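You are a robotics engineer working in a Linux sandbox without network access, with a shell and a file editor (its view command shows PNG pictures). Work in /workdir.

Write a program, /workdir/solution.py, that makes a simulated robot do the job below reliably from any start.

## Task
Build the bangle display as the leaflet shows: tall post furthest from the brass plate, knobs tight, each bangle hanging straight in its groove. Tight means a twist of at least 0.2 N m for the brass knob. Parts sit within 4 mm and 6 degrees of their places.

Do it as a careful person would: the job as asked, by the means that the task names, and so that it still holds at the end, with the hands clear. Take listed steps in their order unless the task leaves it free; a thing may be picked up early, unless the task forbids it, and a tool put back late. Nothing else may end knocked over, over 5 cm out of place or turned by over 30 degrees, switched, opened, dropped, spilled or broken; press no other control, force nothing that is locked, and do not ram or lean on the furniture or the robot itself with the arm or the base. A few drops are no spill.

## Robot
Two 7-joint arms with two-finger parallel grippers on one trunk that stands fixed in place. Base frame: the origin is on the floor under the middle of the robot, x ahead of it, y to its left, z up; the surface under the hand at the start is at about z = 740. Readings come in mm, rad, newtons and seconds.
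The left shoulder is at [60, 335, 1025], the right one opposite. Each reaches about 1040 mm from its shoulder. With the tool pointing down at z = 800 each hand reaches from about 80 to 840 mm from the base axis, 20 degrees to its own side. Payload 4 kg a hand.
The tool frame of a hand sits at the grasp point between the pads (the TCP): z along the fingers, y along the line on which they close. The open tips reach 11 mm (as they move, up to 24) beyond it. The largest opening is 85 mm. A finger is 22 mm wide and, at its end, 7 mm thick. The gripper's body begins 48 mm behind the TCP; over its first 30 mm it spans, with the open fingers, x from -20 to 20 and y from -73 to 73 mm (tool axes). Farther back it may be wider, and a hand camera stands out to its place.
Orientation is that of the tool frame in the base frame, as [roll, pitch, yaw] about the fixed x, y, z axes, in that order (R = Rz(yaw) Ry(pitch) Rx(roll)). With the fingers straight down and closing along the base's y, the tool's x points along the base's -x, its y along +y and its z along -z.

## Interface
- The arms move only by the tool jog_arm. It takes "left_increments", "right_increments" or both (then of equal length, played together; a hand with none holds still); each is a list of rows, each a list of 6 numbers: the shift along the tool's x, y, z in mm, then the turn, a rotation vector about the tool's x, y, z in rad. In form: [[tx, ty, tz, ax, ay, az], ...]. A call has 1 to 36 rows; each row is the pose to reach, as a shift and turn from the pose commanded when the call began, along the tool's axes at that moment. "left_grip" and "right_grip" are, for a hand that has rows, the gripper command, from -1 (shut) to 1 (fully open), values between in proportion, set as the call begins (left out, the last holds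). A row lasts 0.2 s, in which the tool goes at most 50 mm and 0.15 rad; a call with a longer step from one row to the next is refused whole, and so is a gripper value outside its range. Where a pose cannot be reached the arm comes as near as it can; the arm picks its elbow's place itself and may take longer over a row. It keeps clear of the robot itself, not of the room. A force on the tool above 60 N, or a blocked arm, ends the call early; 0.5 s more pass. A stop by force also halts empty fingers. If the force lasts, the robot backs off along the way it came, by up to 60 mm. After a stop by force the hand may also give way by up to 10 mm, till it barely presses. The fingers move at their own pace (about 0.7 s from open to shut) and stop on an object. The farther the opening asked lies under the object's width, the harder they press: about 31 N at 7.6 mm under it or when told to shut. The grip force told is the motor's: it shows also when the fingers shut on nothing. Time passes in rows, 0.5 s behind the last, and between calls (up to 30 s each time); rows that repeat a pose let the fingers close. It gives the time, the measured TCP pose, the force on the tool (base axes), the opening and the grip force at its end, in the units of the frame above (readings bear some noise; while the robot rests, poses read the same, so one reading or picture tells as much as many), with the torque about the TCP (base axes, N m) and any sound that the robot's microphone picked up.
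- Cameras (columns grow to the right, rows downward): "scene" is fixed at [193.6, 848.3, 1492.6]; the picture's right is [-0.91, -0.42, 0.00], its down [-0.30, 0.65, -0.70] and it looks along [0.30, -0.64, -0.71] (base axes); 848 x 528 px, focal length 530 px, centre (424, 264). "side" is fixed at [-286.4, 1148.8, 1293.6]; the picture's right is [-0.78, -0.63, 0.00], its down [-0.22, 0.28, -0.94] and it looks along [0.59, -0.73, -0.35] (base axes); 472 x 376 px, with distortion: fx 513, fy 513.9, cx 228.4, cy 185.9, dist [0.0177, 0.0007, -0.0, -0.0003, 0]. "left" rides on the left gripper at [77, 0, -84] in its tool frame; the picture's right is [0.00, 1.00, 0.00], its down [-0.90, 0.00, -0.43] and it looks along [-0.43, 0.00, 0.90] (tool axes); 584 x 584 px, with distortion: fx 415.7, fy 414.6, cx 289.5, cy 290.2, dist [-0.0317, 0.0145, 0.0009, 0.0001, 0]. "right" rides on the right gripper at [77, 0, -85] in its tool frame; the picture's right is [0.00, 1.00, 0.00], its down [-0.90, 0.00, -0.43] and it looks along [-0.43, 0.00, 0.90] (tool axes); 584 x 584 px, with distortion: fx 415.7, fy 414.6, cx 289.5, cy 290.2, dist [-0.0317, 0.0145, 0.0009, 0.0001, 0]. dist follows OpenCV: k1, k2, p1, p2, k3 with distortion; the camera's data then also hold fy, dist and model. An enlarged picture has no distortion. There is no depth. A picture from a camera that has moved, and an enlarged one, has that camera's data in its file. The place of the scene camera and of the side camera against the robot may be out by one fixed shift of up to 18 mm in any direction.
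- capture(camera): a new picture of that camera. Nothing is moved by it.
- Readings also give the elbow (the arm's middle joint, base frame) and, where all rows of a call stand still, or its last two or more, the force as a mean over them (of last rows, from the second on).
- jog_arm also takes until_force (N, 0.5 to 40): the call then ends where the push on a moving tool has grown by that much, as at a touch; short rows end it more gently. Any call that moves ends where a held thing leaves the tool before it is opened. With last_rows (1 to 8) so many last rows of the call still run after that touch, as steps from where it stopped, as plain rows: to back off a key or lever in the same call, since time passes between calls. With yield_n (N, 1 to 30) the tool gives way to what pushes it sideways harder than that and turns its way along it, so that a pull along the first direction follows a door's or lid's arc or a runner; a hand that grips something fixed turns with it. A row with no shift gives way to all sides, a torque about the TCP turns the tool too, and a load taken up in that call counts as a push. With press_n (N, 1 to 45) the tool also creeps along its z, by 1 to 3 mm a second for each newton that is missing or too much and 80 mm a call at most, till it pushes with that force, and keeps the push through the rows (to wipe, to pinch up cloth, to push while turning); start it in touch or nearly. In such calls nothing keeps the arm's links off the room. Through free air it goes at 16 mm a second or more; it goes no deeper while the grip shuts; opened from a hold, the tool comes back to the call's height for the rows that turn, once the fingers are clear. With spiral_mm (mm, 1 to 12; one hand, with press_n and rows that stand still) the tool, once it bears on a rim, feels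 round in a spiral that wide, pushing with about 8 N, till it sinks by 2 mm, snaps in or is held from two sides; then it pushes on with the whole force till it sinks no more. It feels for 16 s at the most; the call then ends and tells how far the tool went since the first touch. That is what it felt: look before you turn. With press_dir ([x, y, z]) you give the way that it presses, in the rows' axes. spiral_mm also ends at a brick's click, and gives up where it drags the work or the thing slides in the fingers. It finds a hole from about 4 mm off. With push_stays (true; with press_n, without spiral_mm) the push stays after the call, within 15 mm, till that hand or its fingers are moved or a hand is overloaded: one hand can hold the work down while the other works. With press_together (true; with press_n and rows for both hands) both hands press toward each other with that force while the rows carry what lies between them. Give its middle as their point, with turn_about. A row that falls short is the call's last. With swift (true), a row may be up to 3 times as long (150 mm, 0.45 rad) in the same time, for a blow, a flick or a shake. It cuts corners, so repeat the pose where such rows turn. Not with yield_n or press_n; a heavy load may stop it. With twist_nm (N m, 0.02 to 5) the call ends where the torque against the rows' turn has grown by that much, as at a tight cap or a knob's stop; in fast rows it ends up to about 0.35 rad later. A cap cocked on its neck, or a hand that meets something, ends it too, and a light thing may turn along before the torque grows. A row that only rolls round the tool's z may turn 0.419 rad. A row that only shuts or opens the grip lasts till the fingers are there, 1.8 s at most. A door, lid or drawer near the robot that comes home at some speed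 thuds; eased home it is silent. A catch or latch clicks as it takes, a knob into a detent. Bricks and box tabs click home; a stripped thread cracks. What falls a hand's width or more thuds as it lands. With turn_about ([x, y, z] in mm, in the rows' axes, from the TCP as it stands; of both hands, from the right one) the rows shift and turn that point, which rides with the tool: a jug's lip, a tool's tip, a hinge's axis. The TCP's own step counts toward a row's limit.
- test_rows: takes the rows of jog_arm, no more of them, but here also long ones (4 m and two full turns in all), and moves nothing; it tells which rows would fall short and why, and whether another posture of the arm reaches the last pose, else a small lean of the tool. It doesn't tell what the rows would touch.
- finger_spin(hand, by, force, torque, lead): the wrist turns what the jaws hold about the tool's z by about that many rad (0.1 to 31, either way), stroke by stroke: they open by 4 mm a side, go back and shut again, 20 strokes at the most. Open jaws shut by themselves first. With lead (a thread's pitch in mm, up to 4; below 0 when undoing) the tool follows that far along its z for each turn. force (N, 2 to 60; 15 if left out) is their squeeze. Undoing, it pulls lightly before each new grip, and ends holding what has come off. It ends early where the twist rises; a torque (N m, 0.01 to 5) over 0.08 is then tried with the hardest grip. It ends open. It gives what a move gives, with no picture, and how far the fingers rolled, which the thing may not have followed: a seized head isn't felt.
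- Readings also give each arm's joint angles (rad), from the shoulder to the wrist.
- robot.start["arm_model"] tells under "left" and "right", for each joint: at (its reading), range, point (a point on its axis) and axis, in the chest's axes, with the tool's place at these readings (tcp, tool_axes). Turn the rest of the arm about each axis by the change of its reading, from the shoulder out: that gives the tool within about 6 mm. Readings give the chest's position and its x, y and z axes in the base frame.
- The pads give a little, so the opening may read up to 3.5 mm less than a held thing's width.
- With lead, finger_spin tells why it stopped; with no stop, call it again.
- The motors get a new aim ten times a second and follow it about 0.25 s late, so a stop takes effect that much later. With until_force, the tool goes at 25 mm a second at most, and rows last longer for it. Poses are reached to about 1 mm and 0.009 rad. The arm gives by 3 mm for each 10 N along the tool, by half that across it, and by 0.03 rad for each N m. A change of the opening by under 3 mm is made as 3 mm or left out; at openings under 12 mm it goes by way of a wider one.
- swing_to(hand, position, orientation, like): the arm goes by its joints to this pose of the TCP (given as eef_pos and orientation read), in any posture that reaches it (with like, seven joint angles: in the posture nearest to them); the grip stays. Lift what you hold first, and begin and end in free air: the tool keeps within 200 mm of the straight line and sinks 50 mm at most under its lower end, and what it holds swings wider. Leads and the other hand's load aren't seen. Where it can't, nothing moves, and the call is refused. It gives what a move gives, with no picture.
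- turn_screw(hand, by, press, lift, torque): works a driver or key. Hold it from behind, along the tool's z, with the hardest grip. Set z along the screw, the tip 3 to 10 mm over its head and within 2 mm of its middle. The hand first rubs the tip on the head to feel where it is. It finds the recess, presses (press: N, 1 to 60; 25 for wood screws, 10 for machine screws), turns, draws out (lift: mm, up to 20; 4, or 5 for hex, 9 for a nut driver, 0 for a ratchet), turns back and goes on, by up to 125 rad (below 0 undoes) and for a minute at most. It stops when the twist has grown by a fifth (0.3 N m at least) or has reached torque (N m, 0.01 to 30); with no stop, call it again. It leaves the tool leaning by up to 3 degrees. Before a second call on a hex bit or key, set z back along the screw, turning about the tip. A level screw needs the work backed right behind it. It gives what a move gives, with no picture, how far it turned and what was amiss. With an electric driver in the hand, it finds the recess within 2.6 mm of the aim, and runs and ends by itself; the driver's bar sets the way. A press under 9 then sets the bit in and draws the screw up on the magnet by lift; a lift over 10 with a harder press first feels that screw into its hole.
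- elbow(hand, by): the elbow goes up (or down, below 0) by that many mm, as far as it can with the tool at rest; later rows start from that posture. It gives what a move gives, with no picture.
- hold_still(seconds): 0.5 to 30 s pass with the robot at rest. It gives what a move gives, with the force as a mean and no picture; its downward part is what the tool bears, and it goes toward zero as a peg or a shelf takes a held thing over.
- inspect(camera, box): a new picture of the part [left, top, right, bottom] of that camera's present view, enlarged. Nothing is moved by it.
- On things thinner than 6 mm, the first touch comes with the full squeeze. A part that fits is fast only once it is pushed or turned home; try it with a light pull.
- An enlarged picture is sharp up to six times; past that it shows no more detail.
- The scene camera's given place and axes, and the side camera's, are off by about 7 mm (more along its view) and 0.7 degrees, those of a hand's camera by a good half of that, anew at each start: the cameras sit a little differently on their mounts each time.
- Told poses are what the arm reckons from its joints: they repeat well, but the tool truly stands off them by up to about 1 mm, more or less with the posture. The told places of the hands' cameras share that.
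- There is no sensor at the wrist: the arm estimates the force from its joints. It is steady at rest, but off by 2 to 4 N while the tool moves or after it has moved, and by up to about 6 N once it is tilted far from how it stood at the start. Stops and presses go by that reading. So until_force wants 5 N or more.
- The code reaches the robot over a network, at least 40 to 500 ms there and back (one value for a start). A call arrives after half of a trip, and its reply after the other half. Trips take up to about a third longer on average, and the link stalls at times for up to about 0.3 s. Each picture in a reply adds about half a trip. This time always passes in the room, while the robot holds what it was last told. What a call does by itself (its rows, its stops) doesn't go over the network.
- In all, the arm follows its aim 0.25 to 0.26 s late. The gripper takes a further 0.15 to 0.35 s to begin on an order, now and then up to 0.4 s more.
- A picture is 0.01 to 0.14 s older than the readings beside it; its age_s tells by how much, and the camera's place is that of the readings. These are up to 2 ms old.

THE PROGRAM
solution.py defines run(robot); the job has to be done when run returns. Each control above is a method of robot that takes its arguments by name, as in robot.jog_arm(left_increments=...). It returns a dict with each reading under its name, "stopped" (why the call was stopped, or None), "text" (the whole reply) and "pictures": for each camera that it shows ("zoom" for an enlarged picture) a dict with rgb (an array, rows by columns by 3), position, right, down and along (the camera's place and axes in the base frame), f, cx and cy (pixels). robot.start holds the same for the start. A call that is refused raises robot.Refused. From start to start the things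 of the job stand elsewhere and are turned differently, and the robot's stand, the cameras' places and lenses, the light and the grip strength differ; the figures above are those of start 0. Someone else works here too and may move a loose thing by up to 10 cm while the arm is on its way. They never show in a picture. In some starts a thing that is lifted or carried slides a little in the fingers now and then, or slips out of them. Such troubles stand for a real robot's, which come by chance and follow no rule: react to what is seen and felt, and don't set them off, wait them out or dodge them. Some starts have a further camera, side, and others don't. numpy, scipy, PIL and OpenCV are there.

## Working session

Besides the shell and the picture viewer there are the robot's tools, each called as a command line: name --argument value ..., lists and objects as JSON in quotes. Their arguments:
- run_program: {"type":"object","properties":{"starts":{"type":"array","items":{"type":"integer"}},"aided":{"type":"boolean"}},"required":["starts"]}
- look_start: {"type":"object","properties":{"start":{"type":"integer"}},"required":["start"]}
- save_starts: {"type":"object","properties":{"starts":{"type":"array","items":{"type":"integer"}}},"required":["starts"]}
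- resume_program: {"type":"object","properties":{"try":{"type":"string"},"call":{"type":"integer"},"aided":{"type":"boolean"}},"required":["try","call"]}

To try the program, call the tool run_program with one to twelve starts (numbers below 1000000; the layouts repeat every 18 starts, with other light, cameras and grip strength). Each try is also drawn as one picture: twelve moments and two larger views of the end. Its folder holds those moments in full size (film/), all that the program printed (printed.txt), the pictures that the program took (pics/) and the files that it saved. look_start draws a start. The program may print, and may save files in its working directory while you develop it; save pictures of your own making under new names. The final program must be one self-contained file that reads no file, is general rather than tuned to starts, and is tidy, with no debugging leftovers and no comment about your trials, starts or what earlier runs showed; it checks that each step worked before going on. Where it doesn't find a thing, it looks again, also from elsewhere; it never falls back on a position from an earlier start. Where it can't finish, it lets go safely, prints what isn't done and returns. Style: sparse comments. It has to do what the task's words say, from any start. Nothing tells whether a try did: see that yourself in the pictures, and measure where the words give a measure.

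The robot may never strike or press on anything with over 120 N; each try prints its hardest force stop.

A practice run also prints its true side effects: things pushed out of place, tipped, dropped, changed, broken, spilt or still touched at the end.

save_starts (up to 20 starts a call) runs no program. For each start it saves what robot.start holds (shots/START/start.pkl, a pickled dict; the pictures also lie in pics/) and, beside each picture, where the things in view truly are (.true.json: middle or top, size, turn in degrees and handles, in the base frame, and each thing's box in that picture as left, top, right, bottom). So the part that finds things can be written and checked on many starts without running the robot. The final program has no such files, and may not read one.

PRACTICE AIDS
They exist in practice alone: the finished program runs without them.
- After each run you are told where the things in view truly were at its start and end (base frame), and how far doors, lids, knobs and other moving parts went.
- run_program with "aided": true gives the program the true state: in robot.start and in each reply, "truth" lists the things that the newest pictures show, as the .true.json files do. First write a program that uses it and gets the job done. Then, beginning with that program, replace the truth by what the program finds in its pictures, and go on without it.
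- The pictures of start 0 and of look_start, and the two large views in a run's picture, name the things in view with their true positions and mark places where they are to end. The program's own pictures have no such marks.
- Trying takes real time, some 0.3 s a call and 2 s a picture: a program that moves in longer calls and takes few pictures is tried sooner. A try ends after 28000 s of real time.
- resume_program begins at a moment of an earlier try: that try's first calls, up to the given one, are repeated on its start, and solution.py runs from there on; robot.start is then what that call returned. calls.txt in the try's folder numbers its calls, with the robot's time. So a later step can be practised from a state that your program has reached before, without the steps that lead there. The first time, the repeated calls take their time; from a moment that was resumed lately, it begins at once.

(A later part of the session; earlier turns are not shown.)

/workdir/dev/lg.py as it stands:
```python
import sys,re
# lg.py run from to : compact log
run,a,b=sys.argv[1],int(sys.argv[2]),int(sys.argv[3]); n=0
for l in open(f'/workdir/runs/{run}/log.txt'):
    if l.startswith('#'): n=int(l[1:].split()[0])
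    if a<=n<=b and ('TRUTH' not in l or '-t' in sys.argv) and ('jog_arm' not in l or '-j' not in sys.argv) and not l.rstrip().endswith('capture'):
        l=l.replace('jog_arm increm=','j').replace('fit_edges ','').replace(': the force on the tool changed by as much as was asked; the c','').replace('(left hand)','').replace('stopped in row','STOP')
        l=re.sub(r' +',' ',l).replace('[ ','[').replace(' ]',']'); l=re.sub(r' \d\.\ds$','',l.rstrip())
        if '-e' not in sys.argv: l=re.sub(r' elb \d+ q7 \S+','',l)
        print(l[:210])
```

run_program --starts '[2,6,9,10,12,15,16,17]' --aided true

```text
start 2: the program ran to its end; ended at 783 s after 341 calls; force stops 0; side effects: none; picture: runs/011_start2/film.png
truly, at the start (base frame, mm): display plinth middle [528.0, 122.0, 755.0], turned -94.0 degrees; short post middle [348.0, 417.0, 828.0], turned -99.0 degrees; velvet bar middle [445.0, 554.0, 764.0], turned -9.0 degrees; green chunky bangle middle [402.0, -152.0, 786.0], turned -91.0 degrees; green chunky bangle middle [506.0, -185.0, 786.0], turned -91.0 degrees; blue chunky bangle middle [507.0, -89.0, 786.0], turned -91.0 degrees; blue chunky bangle middle [403.0, -57.0, 786.0], turned -91.0 degrees; purple chunky bangle middle [402.0, -216.0, 786.0], turned -91.0 degrees; purple chunky bangle middle [507.0, -123.0, 786.0], turned -91.0 degrees; tall post middle [497.0, 395.0, 873.0], turned -99.0 degrees; velvet bar middle [434.0, 480.0, 764.0], turned -9.0 degrees; red chunky bangle middle [403.0, -89.0, 786.0], turned -91.0 degrees; red chunky bangle middle [506.0, -217.0, 786.0], turned -91.0 degrees; orange chunky bangle middle [506.0, -155.0, 786.0], turned -91.0 degrees; orange chunky bangle middle [402.0, -184.0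, 786.0], turned -91.0 degrees; yellow chunky bangle middle [507.0, -57.0, 786.0], turned -91.0 degrees
truly, at the end (base frame, mm): display plinth middle [528.0, 122.0, 755.0], turned -94.0 degrees; short post middle [480.0, 125.0, 827.0], turned -94.0 degrees; velvet bar middle [576.0, 118.0, 967.0], turned -94.0 degrees; green chunky bangle middle [477.0, 81.0, 862.0], turned -94.0 degrees; green chunky bangle middle [482.0, 170.0, 862.0], turned -95.0 degrees; blue chunky bangle middle [474.0, 47.0, 862.0], turned -94.0 degrees; blue chunky bangle middle [484.0, 203.0, 862.0], turned -93.0 degrees; purple chunky bangle middle [402.0, -215.0, 786.0], turned -91.0 degrees; purple chunky bangle middle [507.0, -123.0, 786.0], turned -91.0 degrees; tall post middle [576.0, 118.0, 872.0], turned -93.0 degrees; velvet bar middle [480.0, 125.0, 877.0], turned -94.0 degrees; red chunky bangle middle [578.0, 163.0, 952.0], turned -94.0 degrees; red chunky bangle middle [572.0, 73.0, 952.0], turned -94.0 degrees; orange chunky bangle middle [506.0, -155.0, 786.0], turned -91.0 degrees; orange chunky bangle middle [402.0, -183.0, 786.0], turned -91.0 degrees; yellow chunky bangle middle [507.0, -56.0, 786.0], turned -91.0 degrees
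#334 the orange bangle at the right: the arm fell short of its goal
#336 the orange bangle at the right: the arm fell short of its goal
#338 the orange bangle at the right: the arm fell short of its goal
#340 the orange bangle at the right: the arm fell short of its goal
#341 Not done: the orange bangle at the right, the orange bangle at the left, the purple bangle at the right, the purple bangle at the left, the yellow ban

start 6: the program ran to its end; ended at 1023 s after 426 calls; force stops 0; side effects: none; picture: runs/011_start6/film.png
truly, at the start (base frame, mm): display plinth middle [620.0, 161.0, 755.0], turned -106.0 degrees; short post middle [521.0, 373.0, 828.0], turned -77.0 degrees; velvet bar middle [560.0, 536.0, 764.0], turned 13.0 degrees; green chunky bangle middle [533.0, -134.0, 786.0], turned -92.0 degrees; green chunky bangle middle [636.0, -169.0, 786.0], turned -92.0 degrees; blue chunky bangle middle [639.0, -73.0, 786.0], turned -92.0 degrees; blue chunky bangle middle [536.0, -39.0, 786.0], turned -92.0 degrees; purple chunky bangle middle [531.0, -198.0, 786.0], turned -92.0 degrees; purple chunky bangle middle [638.0, -106.0, 786.0], turned -92.0 degrees; tall post middle [667.0, 407.0, 873.0], turned -77.0 degrees; velvet bar middle [577.0, 463.0, 764.0], turned 13.0 degrees; red chunky bangle middle [535.0, -71.0, 786.0], turned -92.0 degrees; red chunky bangle middle [635.0, -201.0, 786.0], turned -92.0 degrees; orange chunky bangle middle [637.0, -138.0, 786.0], turned -92.0 degrees; orange chunky bangle middle [532.0, -166.0, 786.0], turned -92.0 degrees; yellow chunky bangle middle [640.0, -41.0, 786.0], turned -92.0 degrees
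truly, at the end (base frame, mm): display plinth middle [620.0, 161.0, 755.0], turned -106.0 degrees; short post middle [574.0, 174.0, 827.0], turned -106.0 degrees; velvet bar middle [666.0, 148.0, 967.0], turned -106.0 degrees; green chunky bangle middle [561.0, 131.0, 862.0], turned -107.0 degrees; green chunky bangle middle [586.0, 217.0, 862.0], turned -105.0 degrees; blue chunky bangle middle [595.0, 249.0, 862.0], turned -106.0 degrees; blue chunky bangle middle [551.0, 99.0, 862.0], turned -106.0 degrees; purple chunky bangle middle [604.0, 281.0, 862.0], turned -107.0 degrees; purple chunky bangle middle [542.0, 67.0, 862.0], turned -105.0 degrees; tall post middle [666.0, 148.0, 872.0], turned -106.0 degrees; velvet bar middle [574.0, 174.0, 877.0], turned -106.0 degrees; red chunky bangle middle [677.0, 191.0, 952.0], turned -105.0 degrees; red chunky bangle middle [653.0, 104.0, 952.0], turned -106.0 degrees; orange chunky bangle middle [644.0, 72.0, 952.0], turned -106.0 degrees; orange chunky bangle middle [687.0, 223.0, 952.0], turned -106.0 degrees; yellow chunky bangle middle [635.0, 40.0, 952.0], turned -105.0 degrees
#342 the orange bangle at the left: the orange bangle is not where it was
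#426 The display is built.

start 9: the program ran to its end; ended at 632 s after 312 calls; force stops 0; side effects: none; picture: runs/011_start9/film.png
truly, at the start (base frame, mm): display plinth middle [488.0, 207.0, 755.0], turned -104.0 degrees; short post middle [414.0, 399.0, 828.0], turned -86.0 degrees; velvet bar middle [478.0, 554.0, 764.0], turned 4.0 degrees; green chunky bangle middle [410.0, -127.0, 786.0], turned -92.0 degrees; green chunky bangle middle [513.0, -161.0, 786.0], turned -92.0 degrees; blue chunky bangle middle [516.0, -66.0, 786.0], turned -92.0 degrees; blue chunky bangle middle [413.0, -32.0, 786.0], turned -92.0 degrees; purple chunky bangle middle [409.0, -191.0, 786.0], turned -92.0 degrees; purple chunky bangle middle [515.0, -99.0, 786.0], turned -92.0 degrees; tall post middle [564.0, 409.0, 873.0], turned -86.0 degrees; velvet bar middle [484.0, 479.0, 764.0], turned 4.0 degrees; red chunky bangle middle [412.0, -64.0, 786.0], turned -92.0 degrees; red chunky bangle middle [513.0, -193.0, 786.0], turned -92.0 degrees; orange chunky bangle middle [514.0, -131.0, 786.0], turned -92.0 degrees; orange chunky bangle middle [409.0, -159.0, 786.0], turned -92.0 degrees; yellow chunky bangle middle [517.0, -34.0, 786.0], turned -92.0 degrees
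truly, at the end (base frame, mm): display plinth middle [488.0, 207.0, 755.0], turned -104.0 degrees; short post middle [441.0, 219.0, 827.0], turned -104.0 degrees; velvet bar middle [534.0, 195.0, 967.0], turned -104.0 degrees; green chunky bangle middle [430.0, 177.0, 862.0], turned -104.0 degrees; green chunky bangle middle [452.0, 263.0, 862.0], turned -105.0 degrees; blue chunky bangle middle [509.0, -65.0, 786.0], turned -90.0 degrees; blue chunky bangle middle [404.0, -31.0, 786.0], turned -90.0 degrees; purple chunky bangle middle [404.0, -191.0, 786.0], turned -90.0 degrees; purple chunky bangle middle [509.0, -100.0, 786.0], turned -90.0 degrees; tall post middle [535.0, 195.0, 872.0], turned -104.0 degrees; velvet bar middle [441.0, 219.0, 877.0], turned -104.0 degrees; red chunky bangle middle [524.0, 152.0, 952.0], turned -105.0 degrees; red chunky bangle middle [546.0, 239.0, 952.0], turned -106.0 degrees; orange chunky bangle middle [508.0, -133.0, 786.0], turned -90.0 degrees; orange chunky bangle middle [404.0, -159.0, 786.0], turned -90.0 degrees; yellow chunky bangle middle [509.0, -32.0, 786.0], turned -90.0 degrees
#288 the blue bangle at the right: the fingers missed the blue bangle
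#295 the blue bangle at the right: the fingers missed the blue bangle
#304 the blue bangle at the right: the fingers missed the blue bangle
#311 the blue bangle at the right: the fingers missed the blue bangle
#312 Not done: the blue bangle at the right, the blue bangle at the left, the orange bangle at the right, the orange bangle at the left, the purple bangle

start 10: the program ran to its end; ended at 780 s after 396 calls; force stops 0; side effects: none; picture: runs/011_start10/film.png
truly, at the start (base frame, mm): display plinth middle [550.0, 178.0, 755.0], turned -109.0 degrees; short post middle [434.0, 403.0, 828.0], turned -84.0 degrees; velvet bar middle [494.0, 560.0, 764.0], turned 6.0 degrees; green chunky bangle middle [434.0, -139.0, 786.0], turned -88.0 degrees; green chunky bangle middle [539.0, -168.0, 786.0], turned -88.0 degrees; blue chunky bangle middle [537.0, -72.0, 786.0], turned -88.0 degrees; blue chunky bangle middle [432.0, -44.0, 786.0], turned -88.0 degrees; purple chunky bangle middle [436.0, -203.0, 786.0], turned -88.0 degrees; purple chunky bangle middle [537.0, -105.0, 786.0], turned -88.0 degrees; tall post middle [584.0, 418.0, 873.0], turned -84.0 degrees; velvet bar middle [502.0, 485.0, 764.0], turned 6.0 degrees; red chunky bangle middle [433.0, -76.0, 786.0], turned -88.0 degrees; red chunky bangle middle [540.0, -200.0, 786.0], turned -88.0 degrees; orange chunky bangle middle [538.0, -137.0, 786.0], turned -88.0 degrees; orange chunky bangle middle [435.0, -171.0, 786.0], turned -88.0 degrees; yellow chunky bangle middle [536.0, -40.0, 786.0], turned -88.0 degrees
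truly, at the end (base frame, mm): display plinth middle [550.0, 178.0, 755.0], turned -109.0 degrees; short post middle [505.0, 193.0, 827.0], turned -109.0 degrees; velvet bar middle [595.0, 162.0, 967.0], turned -109.0 degrees; green chunky bangle middle [489.0, 151.0, 862.0], turned -110.0 degrees; green chunky bangle middle [520.0, 236.0, 862.0], turned -111.0 degrees; blue chunky bangle middle [478.0, 120.0, 862.0], turned -110.0 degrees; blue chunky bangle middle [531.0, 267.0, 862.0], turned -110.0 degrees; purple chunky bangle middle [542.0, 298.0, 862.0], turned -111.0 degrees; purple chunky bangle middle [467.0, 89.0, 862.0], turned -110.0 degrees; tall post middle [595.0, 162.0, 872.0], turned -109.0 degrees; velvet bar middle [505.0, 193.0, 877.0], turned -110.0 degrees; red chunky bangle middle [609.0, 205.0, 952.0], turned -110.0 degrees; red chunky bangle middle [581.0, 120.0, 952.0], turned -109.0 degrees; orange chunky bangle middle [569.0, 89.0, 952.0], turned -110.0 degrees; orange chunky bangle middle [620.0, 235.0, 952.0], turned -109.0 degrees; yellow chunky bangle middle [559.0, 58.0, 952.0], turned -110.0 degrees
#396 The display is built.

start 12: the program ran to its end; ended at 794 s after 415 calls; force stops 0; side effects: none; picture: runs/011_start12/film.png
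truly, at the start (base frame, mm): display plinth middle [536.0, 114.0, 755.0], turned -102.0 degrees; short post middle [465.0, 347.0, 828.0], turned -94.0 degrees; velvet bar middle [551.0, 491.0, 764.0], turned -4.0 degrees; green chunky bangle middle [470.0, -191.0, 786.0], turned -84.0 degrees; green chunky bangle middle [577.0, -212.0, 786.0], turned -84.0 degrees; blue chunky bangle middle [567.0, -116.0, 786.0], turned -84.0 degrees; blue chunky bangle middle [461.0, -97.0, 786.0], turned -84.0 degrees; purple chunky bangle middle [477.0, -255.0, 786.0], turned -84.0 degrees; purple chunky bangle middle [571.0, -150.0, 786.0], turned -84.0 degrees; tall post middle [615.0, 336.0, 873.0], turned -94.0 degrees; velvet bar middle [505.0, 429.0, 764.0], turned -10.0 degrees; red chunky bangle middle [464.0, -129.0, 786.0], turned -84.0 degrees; red chunky bangle middle [581.0, -244.0, 786.0], turned -84.0 degrees; orange chunky bangle middle [574.0, -181.0, 786.0], turned -84.0 degrees; orange chunky bangle middle [474.0, -223.0, 786.0], turned -84.0 degrees; yellow chunky bangle middle [564.0, -85.0, 786.0], turned -84.0 degrees
truly, at the end (base frame, mm): display plinth middle [536.0, 114.0, 755.0], turned -102.0 degrees; short post middle [489.0, 124.0, 827.0], turned -101.0 degrees; velvet bar middle [583.0, 104.0, 967.0], turned -101.0 degrees; green chunky bangle middle [480.0, 80.0, 862.0], turned -102.0 degrees; green chunky bangle middle [498.0, 168.0, 862.0], turned -102.0 degrees; blue chunky bangle middle [473.0, 47.0, 862.0], turned -102.0 degrees; blue chunky bangle middle [505.0, 200.0, 862.0], turned -101.0 degrees; purple chunky bangle middle [512.0, 232.0, 862.0], turned -101.0 degrees; purple chunky bangle middle [466.0, 15.0, 862.0], turned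 -101.0 degrees; tall post middle [583.0, 104.0, 872.0], turned -101.0 degrees; velvet bar middle [489.0, 123.0, 877.0], turned -102.0 degrees; red chunky bangle middle [575.0, 60.0, 952.0], turned -101.0 degrees; red chunky bangle middle [591.0, 149.0, 952.0], turned -100.0 degrees; orange chunky bangle middle [568.0, 28.0, 952.0], turned -100.0 degrees; orange chunky bangle middle [598.0, 181.0, 952.0], turned -100.0 degrees; yellow chunky bangle middle [562.0, -4.0, 952.0], turned -101.0 degrees
#331 the orange bangle at the left: the orange bangle is not where it was
#415 The display is built.

start 15: the program ran to its end; ended at 739 s after 379 calls; force stops 0; side effects: none; picture: runs/011_start15/film.png
truly, at the start (base frame, mm): display plinth middle [516.0, 181.0, 755.0], turned -67.0 degrees; short post middle [367.0, 403.0, 828.0], turned -95.0 degrees; velvet bar middle [430.0, 558.0, 764.0], turned 165.0 degrees; green chunky bangle middle [448.0, -126.0, 786.0], turned -93.0 degrees; green chunky bangle middle [550.0, -164.0, 786.0], turned -93.0 degrees; blue chunky bangle middle [555.0, -68.0, 786.0], turned -93.0 degrees; blue chunky bangle middle [453.0, -32.0, 786.0], turned -93.0 degrees; purple chunky bangle middle [445.0, -190.0, 786.0], turned -93.0 degrees; purple chunky bangle middle [554.0, -101.0, 786.0], turned -93.0 degrees; tall post middle [516.0, 391.0, 873.0], turned -95.0 degrees; velvet bar middle [448.0, 472.0, 764.0], turned -5.0 degrees; red chunky bangle middle [452.0, -64.0, 786.0], turned -93.0 degrees; red chunky bangle middle [549.0, -196.0, 786.0], turned -93.0 degrees; orange chunky bangle middle [552.0, -133.0, 786.0], turned -93.0 degrees; orange chunky bangle middle [447.0, -158.0, 786.0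], turned -93.0 degrees; yellow chunky bangle middle [557.0, -36.0, 786.0], turned -93.0 degrees
truly, at the end (base frame, mm): display plinth middle [516.0, 181.0, 755.0], turned -67.0 degrees; short post middle [472.0, 162.0, 827.0], turned -67.0 degrees; velvet bar middle [560.0, 200.0, 967.0], turned 113.0 degrees; green chunky bangle middle [489.0, 121.0, 862.0], turned -68.0 degrees; green chunky bangle middle [455.0, 203.0, 862.0], turned -67.0 degrees; blue chunky bangle middle [441.0, 234.0, 862.0], turned -67.0 degrees; blue chunky bangle middle [502.0, 89.0, 862.0], turned -67.0 degrees; purple chunky bangle middle [428.0, 265.0, 862.0], turned -68.0 degrees; purple chunky bangle middle [514.0, 59.0, 862.0], turned -67.0 degrees; tall post middle [560.0, 200.0, 872.0], turned -67.0 degrees; velvet bar middle [472.0, 162.0, 877.0], turned -67.0 degrees; red chunky bangle middle [542.0, 241.0, 952.0], turned -66.0 degrees; red chunky bangle middle [578.0, 159.0, 952.0], turned -69.0 degrees; orange chunky bangle middle [591.0, 128.0, 952.0], turned -66.0 degrees; orange chunky bangle middle [528.0, 271.0, 952.0], turned -67.0 degrees; yellow chunky bangle middle [604.0, 98.0, 952.0], turned -68.0 degrees
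#379 The display is built.

start 16: the program ran to its end; ended at 812 s after 393 calls; force stops 0; side effects: none; picture: runs/011_start16/film.png
truly, at the start (base frame, mm): display plinth middle [503.0, 154.0, 755.0], turned -73.0 degrees; short post middle [352.0, 409.0, 828.0], turned -97.0 degrees; velvet bar middle [433.0, 574.0, 764.0], turned 12.0 degrees; green chunky bangle middle [412.0, -134.0, 786.0], turned -93.0 degrees; green chunky bangle middle [515.0, -171.0, 786.0], turned -93.0 degrees; blue chunky bangle middle [519.0, -75.0, 786.0], turned -93.0 degrees; blue chunky bangle middle [417.0, -39.0, 786.0], turned -93.0 degrees; purple chunky bangle middle [409.0, -198.0, 786.0], turned -93.0 degrees; purple chunky bangle middle [517.0, -108.0, 786.0], turned -93.0 degrees; tall post middle [501.0, 390.0, 873.0], turned -97.0 degrees; velvet bar middle [436.0, 474.0, 764.0], turned -7.0 degrees; red chunky bangle middle [415.0, -71.0, 786.0], turned -93.0 degrees; red chunky bangle middle [513.0, -203.0, 786.0], turned -93.0 degrees; orange chunky bangle middle [516.0, -140.0, 786.0], turned -93.0 degrees; orange chunky bangle middle [411.0, -166.0, 786.0], turned -93.0 degrees; yellow chunky bangle middle [521.0, -43.0, 786.0], turned -93.0 degrees
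truly, at the end (base frame, mm): display plinth middle [503.0, 154.0, 755.0], turned -73.0 degrees; short post middle [458.0, 140.0, 827.0], turned -73.0 degrees; velvet bar middle [549.0, 168.0, 967.0], turned -72.0 degrees; green chunky bangle middle [471.0, 97.0, 862.0], turned -73.0 degrees; green chunky bangle middle [444.0, 182.0, 862.0], turned -72.0 degrees; blue chunky bangle middle [435.0, 214.0, 862.0], turned -73.0 degrees; blue chunky bangle middle [480.0, 65.0, 862.0], turned -73.0 degrees; purple chunky bangle middle [425.0, 246.0, 862.0], turned -73.0 degrees; purple chunky bangle middle [490.0, 33.0, 862.0], turned -73.0 degrees; tall post middle [549.0, 168.0, 872.0], turned -72.0 degrees; velvet bar middle [458.0, 139.0, 877.0], turned -73.0 degrees; red chunky bangle middle [536.0, 211.0, 952.0], turned -72.0 degrees; red chunky bangle middle [564.0, 125.0, 952.0], turned -73.0 degrees; orange chunky bangle middle [572.0, 94.0, 952.0], turned -72.0 degrees; orange chunky bangle middle [526.0, 242.0, 952.0], turned -72.0 degrees; yellow chunky bangle middle [582.0, 62.0, 952.0], turned -72.0 degrees
#393 The display is built.

start 17: the program ran to its end; ended at 724 s after 393 calls; force stops 0; side effects: none; picture: runs/011_start17/film.png
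truly, at the start (base frame, mm): display plinth middle [529.0, 98.0, 755.0], turned -72.0 degrees; short post middle [431.0, 335.0, 828.0], turned -75.0 degrees; velvet bar middle [410.0, 508.0, 764.0], turned -172.0 degrees; green chunky bangle middle [393.0, -185.0, 786.0], turned -92.0 degrees; green chunky bangle middle [495.0, -221.0, 786.0], turned -92.0 degrees; blue chunky bangle middle [499.0, -125.0, 786.0], turned -92.0 degrees; blue chunky bangle middle [397.0, -90.0, 786.0], turned -92.0 degrees; purple chunky bangle middle [390.0, -248.0, 786.0], turned -92.0 degrees; purple chunky bangle middle [498.0, -158.0, 786.0], turned -92.0 degrees; tall post middle [576.0, 374.0, 873.0], turned -75.0 degrees; velvet bar middle [484.0, 427.0, 764.0], turned 15.0 degrees; red chunky bangle middle [395.0, -122.0, 786.0], turned -92.0 degrees; red chunky bangle middle [494.0, -253.0, 786.0], turned -92.0 degrees; orange chunky bangle middle [496.0, -190.0, 786.0], turned -92.0 degrees; orange chunky bangle middle [391.0, -216.0, 786.0], turned -92.0 degrees; yellow chunky bangle middle [500.0, -93.0, 786.0], turned -92.0 degrees
truly, at the end (base frame, mm): display plinth middle [529.0, 98.0, 755.0], turned -72.0 degrees; short post middle [483.0, 83.0, 827.0], turned -72.0 degrees; velvet bar middle [575.0, 113.0, 967.0], turned 108.0 degrees; green chunky bangle middle [498.0, 40.0, 862.0], turned -76.0 degrees; green chunky bangle middle [470.0, 126.0, 862.0], turned -74.0 degrees; blue chunky bangle middle [507.0, 9.0, 862.0], turned -73.0 degrees; blue chunky bangle middle [460.0, 157.0, 862.0], turned -73.0 degrees; purple chunky bangle middle [450.0, 189.0, 862.0], turned -74.0 degrees; purple chunky bangle middle [517.0, -23.0, 862.0], turned -73.0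 degrees; tall post middle [575.0, 113.0, 872.0], turned -71.0 degrees; velvet bar middle [484.0, 83.0, 877.0], turned -72.0 degrees; red chunky bangle middle [561.0, 155.0, 952.0], turned -74.0 degrees; red chunky bangle middle [589.0, 70.0, 952.0], turned -74.0 degrees; orange chunky bangle middle [598.0, 38.0, 952.0], turned -73.0 degrees; orange chunky bangle middle [551.0, 188.0, 952.0], turned -73.0 degrees; yellow chunky bangle middle [608.0, 7.0, 952.0], turned -73.0 degrees
#393 The display is built.
```

```bash
cd /workdir; cp -r src /tmp/src_011; python3 dev/lg.py 011_start2 322 341 -e; echo; python3 dev/lg.py 011_start9 268 300
```

```text
#322 749.9 j4 until_=7 -> [379.5 -57.3 834.2] yaw 180 lean 25 off [-0.1 0.6 -0.3] F [0.1 -0.3 1.4] o 19.9 elb 1338 q7 -0.869
#323 751.4 j1 grip=-1.0 -> [379.3 -57.2 834.3] yaw 180 lean 25 off [-0.3 0.7 -0.2] F [0.1 -0.3 1.5] o 10.1 elb 1338 q7 -0.869
#324 753.6 j7 -> [379.7 -57.6 924.1] yaw 180 lean 25 off [0.1 0.3 -0.4] F [0.3 -2. -0.5] o 10.1 elb 1374 q7 -0.867
#325 758.1 j17 -> [465.2 284.5 986.2] yaw 176 lean 26 off [-0.8 0. 0.6] F [-0.8 -2.7 -1.8] o 10.1 elb 1437 q7 -0.571
 fit_ring blue q 0.72 (487.9 283.9 937.8) yaw -93.4 tilt 25.6 d [-0.7 -0.8 0.] [-0. -0. 0.3]
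 Ring q 1.00 (488.1 283.9 937.3) yaw -93.4 tilt 25.6 d [-0. -0.1 -0.6] [0. 0. 0.]
 HELD [-0.5 -0.7 54.] [0. 0. 0.3]
 Bar q 0.89 (479.2 125.4 877.4) yaw -93.7 tilt 0.5 d [-0.1 0.8 0.2] [-0. 0.2 0.2]
#327 760.5 j3 -> [466.6 284.3 927.3] yaw 176 lean 26 off [-0.2 0.8 0.] F [-0.3 -2.6 -1.4] o 10.1 elb 1427 q7 -0.901
#328 764.6 j16 until_=8 -> [461. 203.9 927.] yaw 176 lean 26 off [-0.6 0.2 0.2] F [0.6 -1. -0.3] o 10.1 elb 1426 q7 -1.218
#329 766.2 j3 -> [461.2 204.5 915.5] yaw 176 lean 26 off [-0.4 0.8 -0.2] F [2.4 -0.9 -0.5] o 10.1 elb 1424 q7 -1.295
#330 767.6 j1 grip=-0.53 -> [461.2 204.4 915.6] yaw 176 lean 26 off [-0.4 0.7 -0.1] F [2.5 -0.6 -0.3] o 19.9 elb 1424 q7 -1.295
#331 769.5 j5 -> [439.6 205. 960.9] yaw 176 lean 26 off [-0.6 0.2 -0.] F [-0.4 -2.5 0.9] o 19.9 elb 1440 q7 -0.969
 fit_ring blue q 0.86 (482.8 203.7 861.6) yaw -93.0 tilt 0.4 d [-0.3 -1.6 -1.2] [0. -0.2 0.7]
===== the orange bangle at the right
#333 773.0 j14 grip=-0.53 -> [455.1 34.4 961.] yaw 179 lean 23 off [-14.9 190.6 78.2] F [-0.2 -2.5 0.2] o 19.9 elb 1318 q7 -1.71
#334 774.1 j7 grip=-0.53 -> [455.4 34.3 961.1] yaw 179 lean 23 off [-14.6 190.5 78.3] F [-0.6 -1.6 0.1] o 19.9 elb 1317 q7 -1.709
!!!!! the orange bangle at the right: the arm fell short of its goal
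#335 775.4 j7 grip=-0.53 -> [455.8 33.6 961.2] yaw 179 lean 23 off [-14.2 189.8 78.4] F [0.4 -1.4 -0.5] o 19.9 elb 1319 q7 -1.716
#336 776.5 j7 grip=-0.53 -> [457.1 32.8 960.2] yaw 179 lean 23 off [-12.9 189. 77.4] F [-0.6 -1.4 0.4] o 19.9 elb 1317 q7 -1.716
!!!!! the orange bangle at the right: the arm fell short of its goal
#337 777.7 j7 grip=-0.53 -> [458.1 32. 960.6] yaw 179 lean 23 off [-11.9 188.2 77.8] F [-1. -2.2 0.4] o 19.9 elb 1317 q7 -1.716
#338 778.8 j7 grip=-0.53 -> [458.3 31. 960.1] yaw 179 lean 23 off [-11.7 187.2 77.3] F [0.7 -2.2 -0.9] o 19.9 elb 1300 q7 -1.749
!!!!! the orange bangle at the right: the arm fell short of its goal
#339 780.0 j7 grip=-0.53 -> [459.4 29.8 960.2] yaw 179 lean 23 off [-10.6 186. 77.4] F [-1.2 -2.3 -0.8] o 19.9 elb 1299 q7 -1.745
#340 781.3 j7 grip=-0.53 -> [460.1 29. 961.1] yaw 179 lean 23 off [-9.9 185.2 78.3] F [-0.5 -2.2 -1.2] o 19.9 elb 1299 q7 -1.744
!!!!! the orange bangle at the right: the arm fell short of its goal
#341 783.2 j5 -> [460.2 29.7 1070.] yaw 180 lean 23 off [0.1 0.7 0.] F [1.6 -3.2 -0.2] o 19.9 elb 1337 q7 -1.548
!!!!! Not done: the orange bangle at the right, the orange bangle at the left, the purple bangle at the right, the purple bangle at the left, the yellow bangle at the right, the yellow bangle at the left

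#268 571.3 j13 grip=-0.53 -> [468.1 -191.1 879.7] yaw 178 lean 25 off [-0.4 -0.3 0.4] F [-1.6 1.3 1.3] o 19.5
 fit_ring red q 0.96 (512.5 -191.2 786.0) yaw 88.4 tilt 0.3 d [1.3 -0.4 0.] [0. 0.1 0.7]
 Ring q 1.00 (512.6 -191.3 786.0) yaw 88.4 tilt 0.3 d [-0.1 -0. 0.] [0. -0. 0.]
#270 572.6 j2 -> [482. -190.1 851.7] yaw 178 lean 25 off [-0.1 0.3 0.4] F [-1.6 0.2 1.4] o 19.5
#271 574.0 j4 until_=7 -> [490. -191.4 834.3] yaw 178 lean 25 off [-0.2 -0.7 0.3] F [-0.7 0.4 2.2] o 19.5
#272 575.2 j1 grip=-1.0 -> [490.1 -191.2 834.3] yaw 178 lean 25 off [-0.1 -0.5 0.3] F [-0.7 0.4 2.2] o 9.9
#273 577.2 j7 -> [490. -190.6 924.4] yaw 178 lean 25 off [-0.2 0.1 0.4] F [-1.3 -0.6 0.7] o 9.9
#274 583.6 j25 -> [536.4 359.5 1063.2] yaw 166 lean 45 off [-0.2 1.1 -0.2] F [-1.6 0.3 1.7] o 9.9
 fit_ring red q 0.83 (572.8 351.0 1025.2) yaw -103.9 tilt 45.5 d [-0.7 -0.8 -0.] [0. -0. -0.2]
 Ring q 0.78 (572.7 350.9 1025.7) yaw -103.9 tilt 45.5 d [0.1 0.2 0.4] [-0. -0. -0.]
 HELD [-0.6 -0.6 52.9] [-0. -0. -0.2]
 Bar q 0.94 (533.8 195.5 967.5) yaw -104.1 tilt 0.4 d [0.5 -1. 0.4] [-0. 0.5 -0.]
#276 585.3 j3 -> [536.3 357.4 1005.4] yaw 166 lean 45 off [0.4 0.2 0.1] F [-1.8 0.8 1.4] o 9.9
#277 590.5 j23 until_=8 -> [508.4 247.8 1004.9] yaw 166 lean 45 off [-0.1 0.2 -0.3] F [-1. 1.1 2.4] o 9.9
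#278 591.8 j3 -> [508.1 247.6 992.5] yaw 166 lean 45 off [-0.4 0. -0.] F [-0.5 1.2 1.9] o 9.9
#279 593.0 j1 grip=-0.53 -> [508.1 247.6 992.5] yaw 166 lean 45 off [-0.4 0. -0.] F [-0.4 1.1 2.1] o 19.5
#280 595.4 j3 -> [474.2 256.7 1028.3] yaw 166 lean 45 off [0.3 0.5 0.6] F [-0.7 0.6 1.2] o 19.5
 fit_ring red q 0.89 (545.5 238.8 953.1) yaw -106.2 tilt 0.4 d [0.1 0.7 0.5] [-0. -0.1 -2.1]
===== the blue bangle at the right
#282 600.0 j15 grip=-0.53 -> [417.7 -23.3 879.6] yaw 147 lean 25 off [-1. -0.5 0.3] F [-0.7 0.2 0.8] o 19.5
 fit_ring blue q 0.43 (459.3 -47.2 786.0) yaw 58.6 tilt 1.2 d [1.6 -3.8 0.] [-0. 0.3 1.5]
 Ring q 0.54 (458.6 -46.9 786.0) yaw 58.6 tilt 1.2 d [-0.1 0.7 0.] [0. -0. 0.]
#284 601.2 j2 -> [432.2 -30.9 851.1] yaw 149 lean 25 off [-0.4 0.1 -0.2] F [-0.7 0.2 0.2] o 19.5
#285 602.6 j4 until_=7 -> [438.8 -34.6 833.9] yaw 149 lean 25 off [-0.7 0.6 -0.1] F [-1.5 -0.1 0.7] o 19.5
#286 604.0 j1 grip=-1.0 -> [439.8 -35.3 835.3] yaw 149 lean 25 off [0.3 -0.1 1.3] F [0. -0.7 3.7] o 0.0
#287 605.4 j1 grip=-0.53 -> [439. -34.9 834.2] yaw 149 lean 25 off [-0.5 0.3 0.2] F [-1. -0.4 1.1] o 20.0
#288 606.5 j2 -> [432.1 -30.5 851.9] yaw 149 lean 25 off [-0.5 0.5 0.6] F [-1.7 -0.3 1.9] o 20.0
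!!!!! the blue bangle at the right: the fingers missed the blue bangle
#289 607.5 j2 grip=-0.53 -> [421. -24. 879.6] yaw 149 lean 25 off [-0.5 0.2 0.3] F [-0.4 -0.4 1.6] o 20.0
 fit_ring blue q 0.45 (458.9 -47.5 786.0) yaw 54.9 tilt 1.5 d [-0.4 -0.6 0.] [-0. 0.3 -3.7]
 Ring q 0.38 (458.5 -47.3 786.0) yaw 54.9 tilt 1.5 d [-0.1 0.5 0.] [-0. -0. -0.]
#291 608.9 j2 -> [433.5 -30. 851.2] yaw 145 lean 25 off [-0.5 0. -0.1] F [-2.1 0.5 2.] o 20.0
#292 610.3 j4 until_=7 -> [440. -34.8 834.3] yaw 145 lean 25 off [-0.6 -0.1 0.3] F [0.3 1. 1.3] o 20.0
#293 611.5 j1 grip=-1.0 -> [439.9 -34.6 834.4] yaw 145 lean 25 off [-0.7 0.1 0.4] F [0.3 0.8 0.7] o 0.0
#294 612.7 j1 grip=-0.53 -> [439.9 -34.6 834.3] yaw 145 lean 25 off [-0.7 0.1 0.3] F [0.3 0.9 0.7] o 20.0
#295 613.6 j2 -> [433.6 -29.8 851.3] yaw 145 lean 25 off [-0.4 0.2 0.] F [-1.3 -0.1 1.4] o 20.0
!!!!! the blue bangle at the right: the fingers missed the blue bangle
#296 614.7 j2 grip=-0.53 -> [423.2 -22.3 879.6] yaw 145 lean 25 off [-0.1 0.2 0.2] F [-0.1 0.8 0.2] o 20.0
 fit_ring blue q 0.45 (457.9 -47.9 786.0) yaw 53.9 tilt 1.7 d [-0.9 0.7 -0.] [0. 0.2 -1.]
 Ring q 0.54 (457.2 -47.4 786.0) yaw 53.9 tilt 1.7 d [-0. 0.8 -0.1] [0. -0. 0.]
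#298 615.9 j2 -> [431.5 -28.9 851.] yaw 144 lean 25 off [-1.1 0.6 -0.2] F [-1.2 0.1 1.] o 20.0
#299 616.9 j2 -> [433.8 -30.2 852.] yaw 144 lean 25 off [0.1 -0.1 0.6] F [-1.2 0.6 1.3] o 20.0
#300 617.9 j2 -> [432.1 -29.4 850.5] yaw 144 lean 25 off [-0.4 -0. -0.1] F [-1.5 0.2 1.] o 20.0
```

View /workdir/runs/011_start15/film.png

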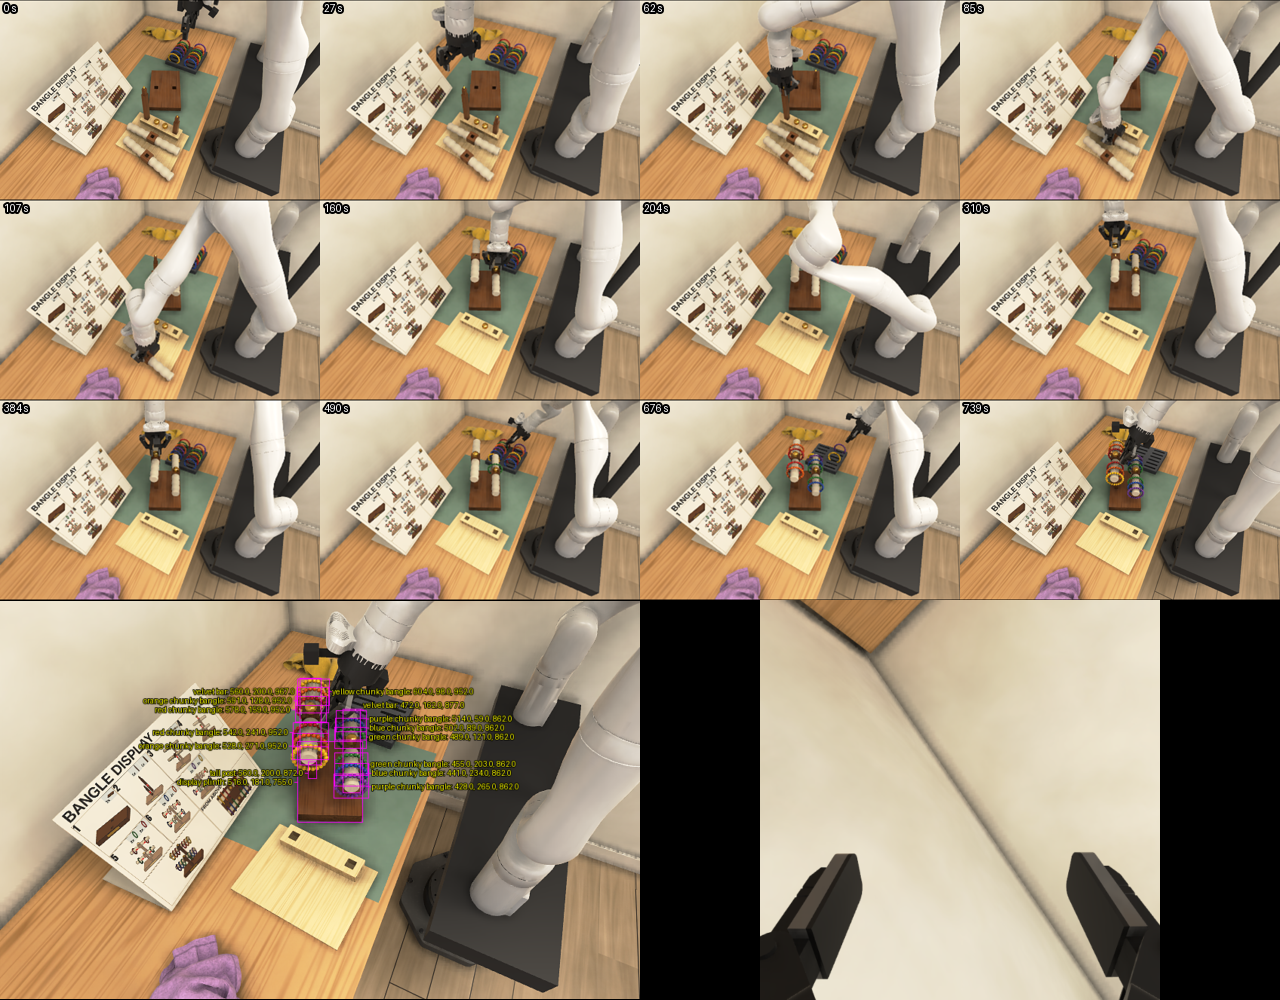

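```bash
cd /workdir; ls runs/011_start2 runs/011_start2/film; sed -n 330,338p runs/011_start2/calls.txt | cut -c1-400; grep -n "search\|fit_ring" runs/011_start9/log.txt | head -40 | cut -c1-150; grep -h "elbow" runs/011_start*/log.txt | cut -c1-170 | head -30
```

```text
runs/011_start2:
calls.txt
film
film.png
log.txt
pics
printed.txt
solution.py
views.pkl

runs/011_start2/film:
00_0s.png
01_38s.png
02_64s.png
03_99s.png
04_127s.png
05_179s.png
06_221s.png
07_333s.png
08_412s.png
09_594s.png
10_697s.png
11_783s.png
330 767.6 s jog_arm
331 769.5 s jog_arm
332 770.0 s capture
333 773.0 s jog_arm
334 774.1 s jog_arm
335 775.4 s jog_arm
336 776.5 s jog_arm
337 777.7 s jog_arm
338 778.8 s jog_arm
22:    search wood 1.05@485,205 0.76@475,180 0.74@485,230 0.73@460,210 0.1s
44:    search wood 1.13@562,409 0.58@418,400 0.4s
51:    search wood 0.97@415,397 0.72@568,412 0.2s
62:    search wood 1.13@563,409 0.65@419,400 0.3s
69:    search wood 1.11@416,397 0.57@482,529 0.2s
76:    search wood 1.99@473,557 1.93@481,481 1.38@685,521 1.23@709,541 1.18@653,409 0.1s
79:    search brass 0.98@463,403 0.97@507,407 0.36@515,581 0.34@619,461 0.34@335,461 0.0s
349:    search blue 0.99@515,-66 0.67@455,-48 0.61@419,-39 0.57@494,-66 0.54@536,-69 0.0s
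350:    fit_ring blue q 0.97 (515.5 -64.9 786.0) yaw 89.5 tilt 0.0 d [ 0.6 -0.9  0. ] [ 0.   0.  -0.5] 0.0s
351:    fit_ring blue q 0.53 (455.2 -46.5 786.0) yaw 57.0 tilt 0.9 d [ 1.2 -0.   0. ] [-0.   0.9 -3. ] 0.0s
352:    fit_ring blue q 0.75 (415.1 -36.3 786.0) yaw 92.1 tilt 2.3 d [2.2 3.5 0. ] [ 0.  -2.3  2.1] 0.0s
353:    search purple 0.99@515,-99 0.68@494,-99 0.54@536,-102 0.54@473,-99 0.42@449,-168 0.0s
354:    fit_ring purple q 0.96 (514.2 -97.8 786.0) yaw 87.8 tilt 0.6 d [0.7 0.4 0. ] [ 0.   0.6 -2.2] 0.0s
355:    fit_ring purple q 0.96 (513.9 -97.9 786.0) yaw 87.7 tilt 0.8 d [  2.8 -20.1   0. ] [0.  0.8 3.7] 0.0s
356:    search red 0.99@413,-66 0.84@509,-192 0.63@434,-66 0.60@479,-183 0.57@392,-63 0.0s
357:    fit_ring red q 0.98 (412.0 -63.9 786.0) yaw 87.9 tilt 0.9 d [1.6 0.6 0. ] [ 0.  -0.9 -2.1] 0.0s
358:    fit_ring red q 0.94 (512.0 -192.5 786.0) yaw 87.7 tilt 0.1 d [-0.2 -3.6  0. ] [-0.   0.1  9.7] 0.0s
359:    fit_ring red q 0.98 (412.3 -63.9 786.0) yaw 87.4 tilt 1.0 d [-2.8 21.1  0. ] [ 0.  -1.   9.4] 0.0s
360:    fit_ring red q 0.60 (493.1 -190.4 786.0) yaw 68.1 tilt 1.0 d [  2.2 -16.3   0. ] [ 0.   1.  14.1] 0.0s
361:    search orange 0.99@515,-129 0.84@410,-156 0.64@452,-144 0.57@494,-126 0.54@536,-126 0.0s
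362:    fit_ring orange q 0.94 (514.6 -129.5 786.0) yaw 87.0 tilt 0.1 d [-0.9  0.   0. ] [ 0.   0.1 -3. ] 0.0s
363:    fit_ring orange q 0.74 (409.7 -156.7 786.0) yaw 88.1 tilt 0.0 d [-1.1 -0.2  0. ] [-0.   0.   4.1] 0.0s
364:    fit_ring orange q 0.51 (453.5 -144.4 786.0) yaw 121.5 tilt 0.3 d [-1.7 -1.2  0. ] [0.  0.3 1.5] 0.0s
365:    search yellow 0.99@410,-96 0.91@515,-36 0.63@431,-96 0.54@380,-93 0.51@476,-36 0.0s
366:    fit_ring yellow q 0.98 (411.2 -95.2 786.0) yaw 88.6 tilt 0.7 d [ 0.4 -1.6  0. ] [ 0.   0.7 -1.4] 0.0s
367:    fit_ring yellow q 0.87 (516.6 -33.6 786.0) yaw 89.4 tilt 0.1 d [ 2. -2.  0.] [ 0.   0.1 -0.6] 0.0s
368:    fit_ring yellow q 0.98 (411.7 -95.2 786.0) yaw 89.1 tilt 0.9 d [ 2.3 18.8  0. ] [-0.   0.9 -6.9] 0.0s
369:    search green 0.99@410,-126 0.93@515,-159 0.63@467,-144 0.63@431,-123 0.61@389,-123 0.0s
370:    fit_ring green q 0.98 (410.1 -125.1 786.0) yaw 88.5 tilt 0.9 d [ 0.5 -0.4  0. ] [0.  0.9 4.5] 0.0s
371:    fit_ring green q 0.95 (512.9 -160.2 786.0) yaw 87.3 tilt 0.1 d [-1.8  1.6  0. ] [-0.  -0.1  3.3] 0.0s
372:    fit_ring green q 0.55 (468.1 -144.8 786.0) yaw 55.5 tilt 1.0 d [-0.1 -1.9  0. ] [ 0.  -1.   1.5] 0.0s
373:    fit_ring green q 0.97 (410.3 -125.0 786.0) yaw 90.0 tilt 1.0 d [ 1.9 20.4  0. ] [  0.   1. -12.] 0.0s
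374:    fit_ring green q 0.97 (409.3 -125.0 786.0) yaw 88.1 tilt 0.8 d [  1.9 -20.8   0. ] [ 0.   0.8 10.1] 0.0s
377:    fit_ring green q 0.95 (410.5 -125.6 786.0) yaw 88.5 tilt 1.0 d [-0.5 -0.4  0. ] [0.  0.1 0. ] 0.1s
392:    fit_ring green q 0.76 (401.5 67.6 937.4) yaw -104.1 tilt 30.5 d [-0.8 -0.4  0. ] [-0.  0. -0.] 0.0s
403:    fit_ring green q 0.88 (430.0 176.8 862.4) yaw -104.5 tilt 0.5 d [-0.5 -0.9  0. ] [ 0.   0.1 -0.1] 0.1s
407:    fit_ring green q 0.93 (513.0 -159.4 786.0) yaw 88.7 tilt 0.4 d [ 0.8 -0.1  0. ] [0.  0.5 1.3] 0.0s
420:    fit_ring green q 0.73 (481.3 373.8 936.2) yaw -104.5 tilt 30.5 d [-0.8  0.1  0. ] [-0.  -0.  -0.3] 0.0s
432:    fit_ring green q 0.87 (452.0 263.8 862.1) yaw -105.5 tilt 0.5 d [-0.3 -0.2 -0.5] [-0.   0.1 -1.1] 0.1s
436:    fit_ring red q 0.94 (412.4 -63.8 786.0) yaw 88.4 tilt 1.8 d [ 0.2 -0.4  0. ] [ 0.  -0.9  0.6] 0.0s
#299 621.6 elbow by=46.87 -> [ 418.5 -103.7  879.8] yaw 186 lean 25 off [ 0.5 -0.8  0.5] F [-0.6 -1.5  0.3] o 19.5 elb 1350 q7 1.372   
#346 694.0 elbow by=40.8 -> [ 593.2  262.3 1076.7] yaw 170 lean 21 off [-0.9 -0.1  0.5] F [-0.2 -1.3  1. ] o 9.9 elb 1414 q7 2.918   
#288 766.7 elbow by=53.06 -> [ 674.2  308.3 1066.5] yaw 165 lean 40 off [-0.1 -0.5 -0.4] F [ 0.4 -3.5 -0.8] o 9.9 elb 1391 q7 2.958   
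#318 825.1 elbow by=85.27 -> [595.4 330.9 985.2] yaw 164 lean 25 off [-0.2 -0.1 -0.2] F [-2.2 -0.2 -2.1] o 9.9 elb 1392 q7 2.995   
#354 892.6 elbow by=50.53 -> [ 689.1  304.4 1076. ] yaw 165 lean 20 off [-0.2 -0.1 -0.5] F [-0.3 -3.3 -0.2] o 9.9 elb 1355 q7 3.047   
#388 955.6 elbow by=81.44 -> [598.4 329.6 987.2] yaw 164 lean 20 off [-0.5 -0.4 -0.5] F [-0.8 -1.1 -1.5] o 9.9 elb 1384 q7 2.995   
#418 1010.5 elbow by=57.76 -> [ 685.7  305.  1074.6] yaw 165 lean 25 off [-1.  -0.3 -0.6] F [-1.5 -2.3 -1.3] o 9.9 elb 1367 q7 3.019   
```

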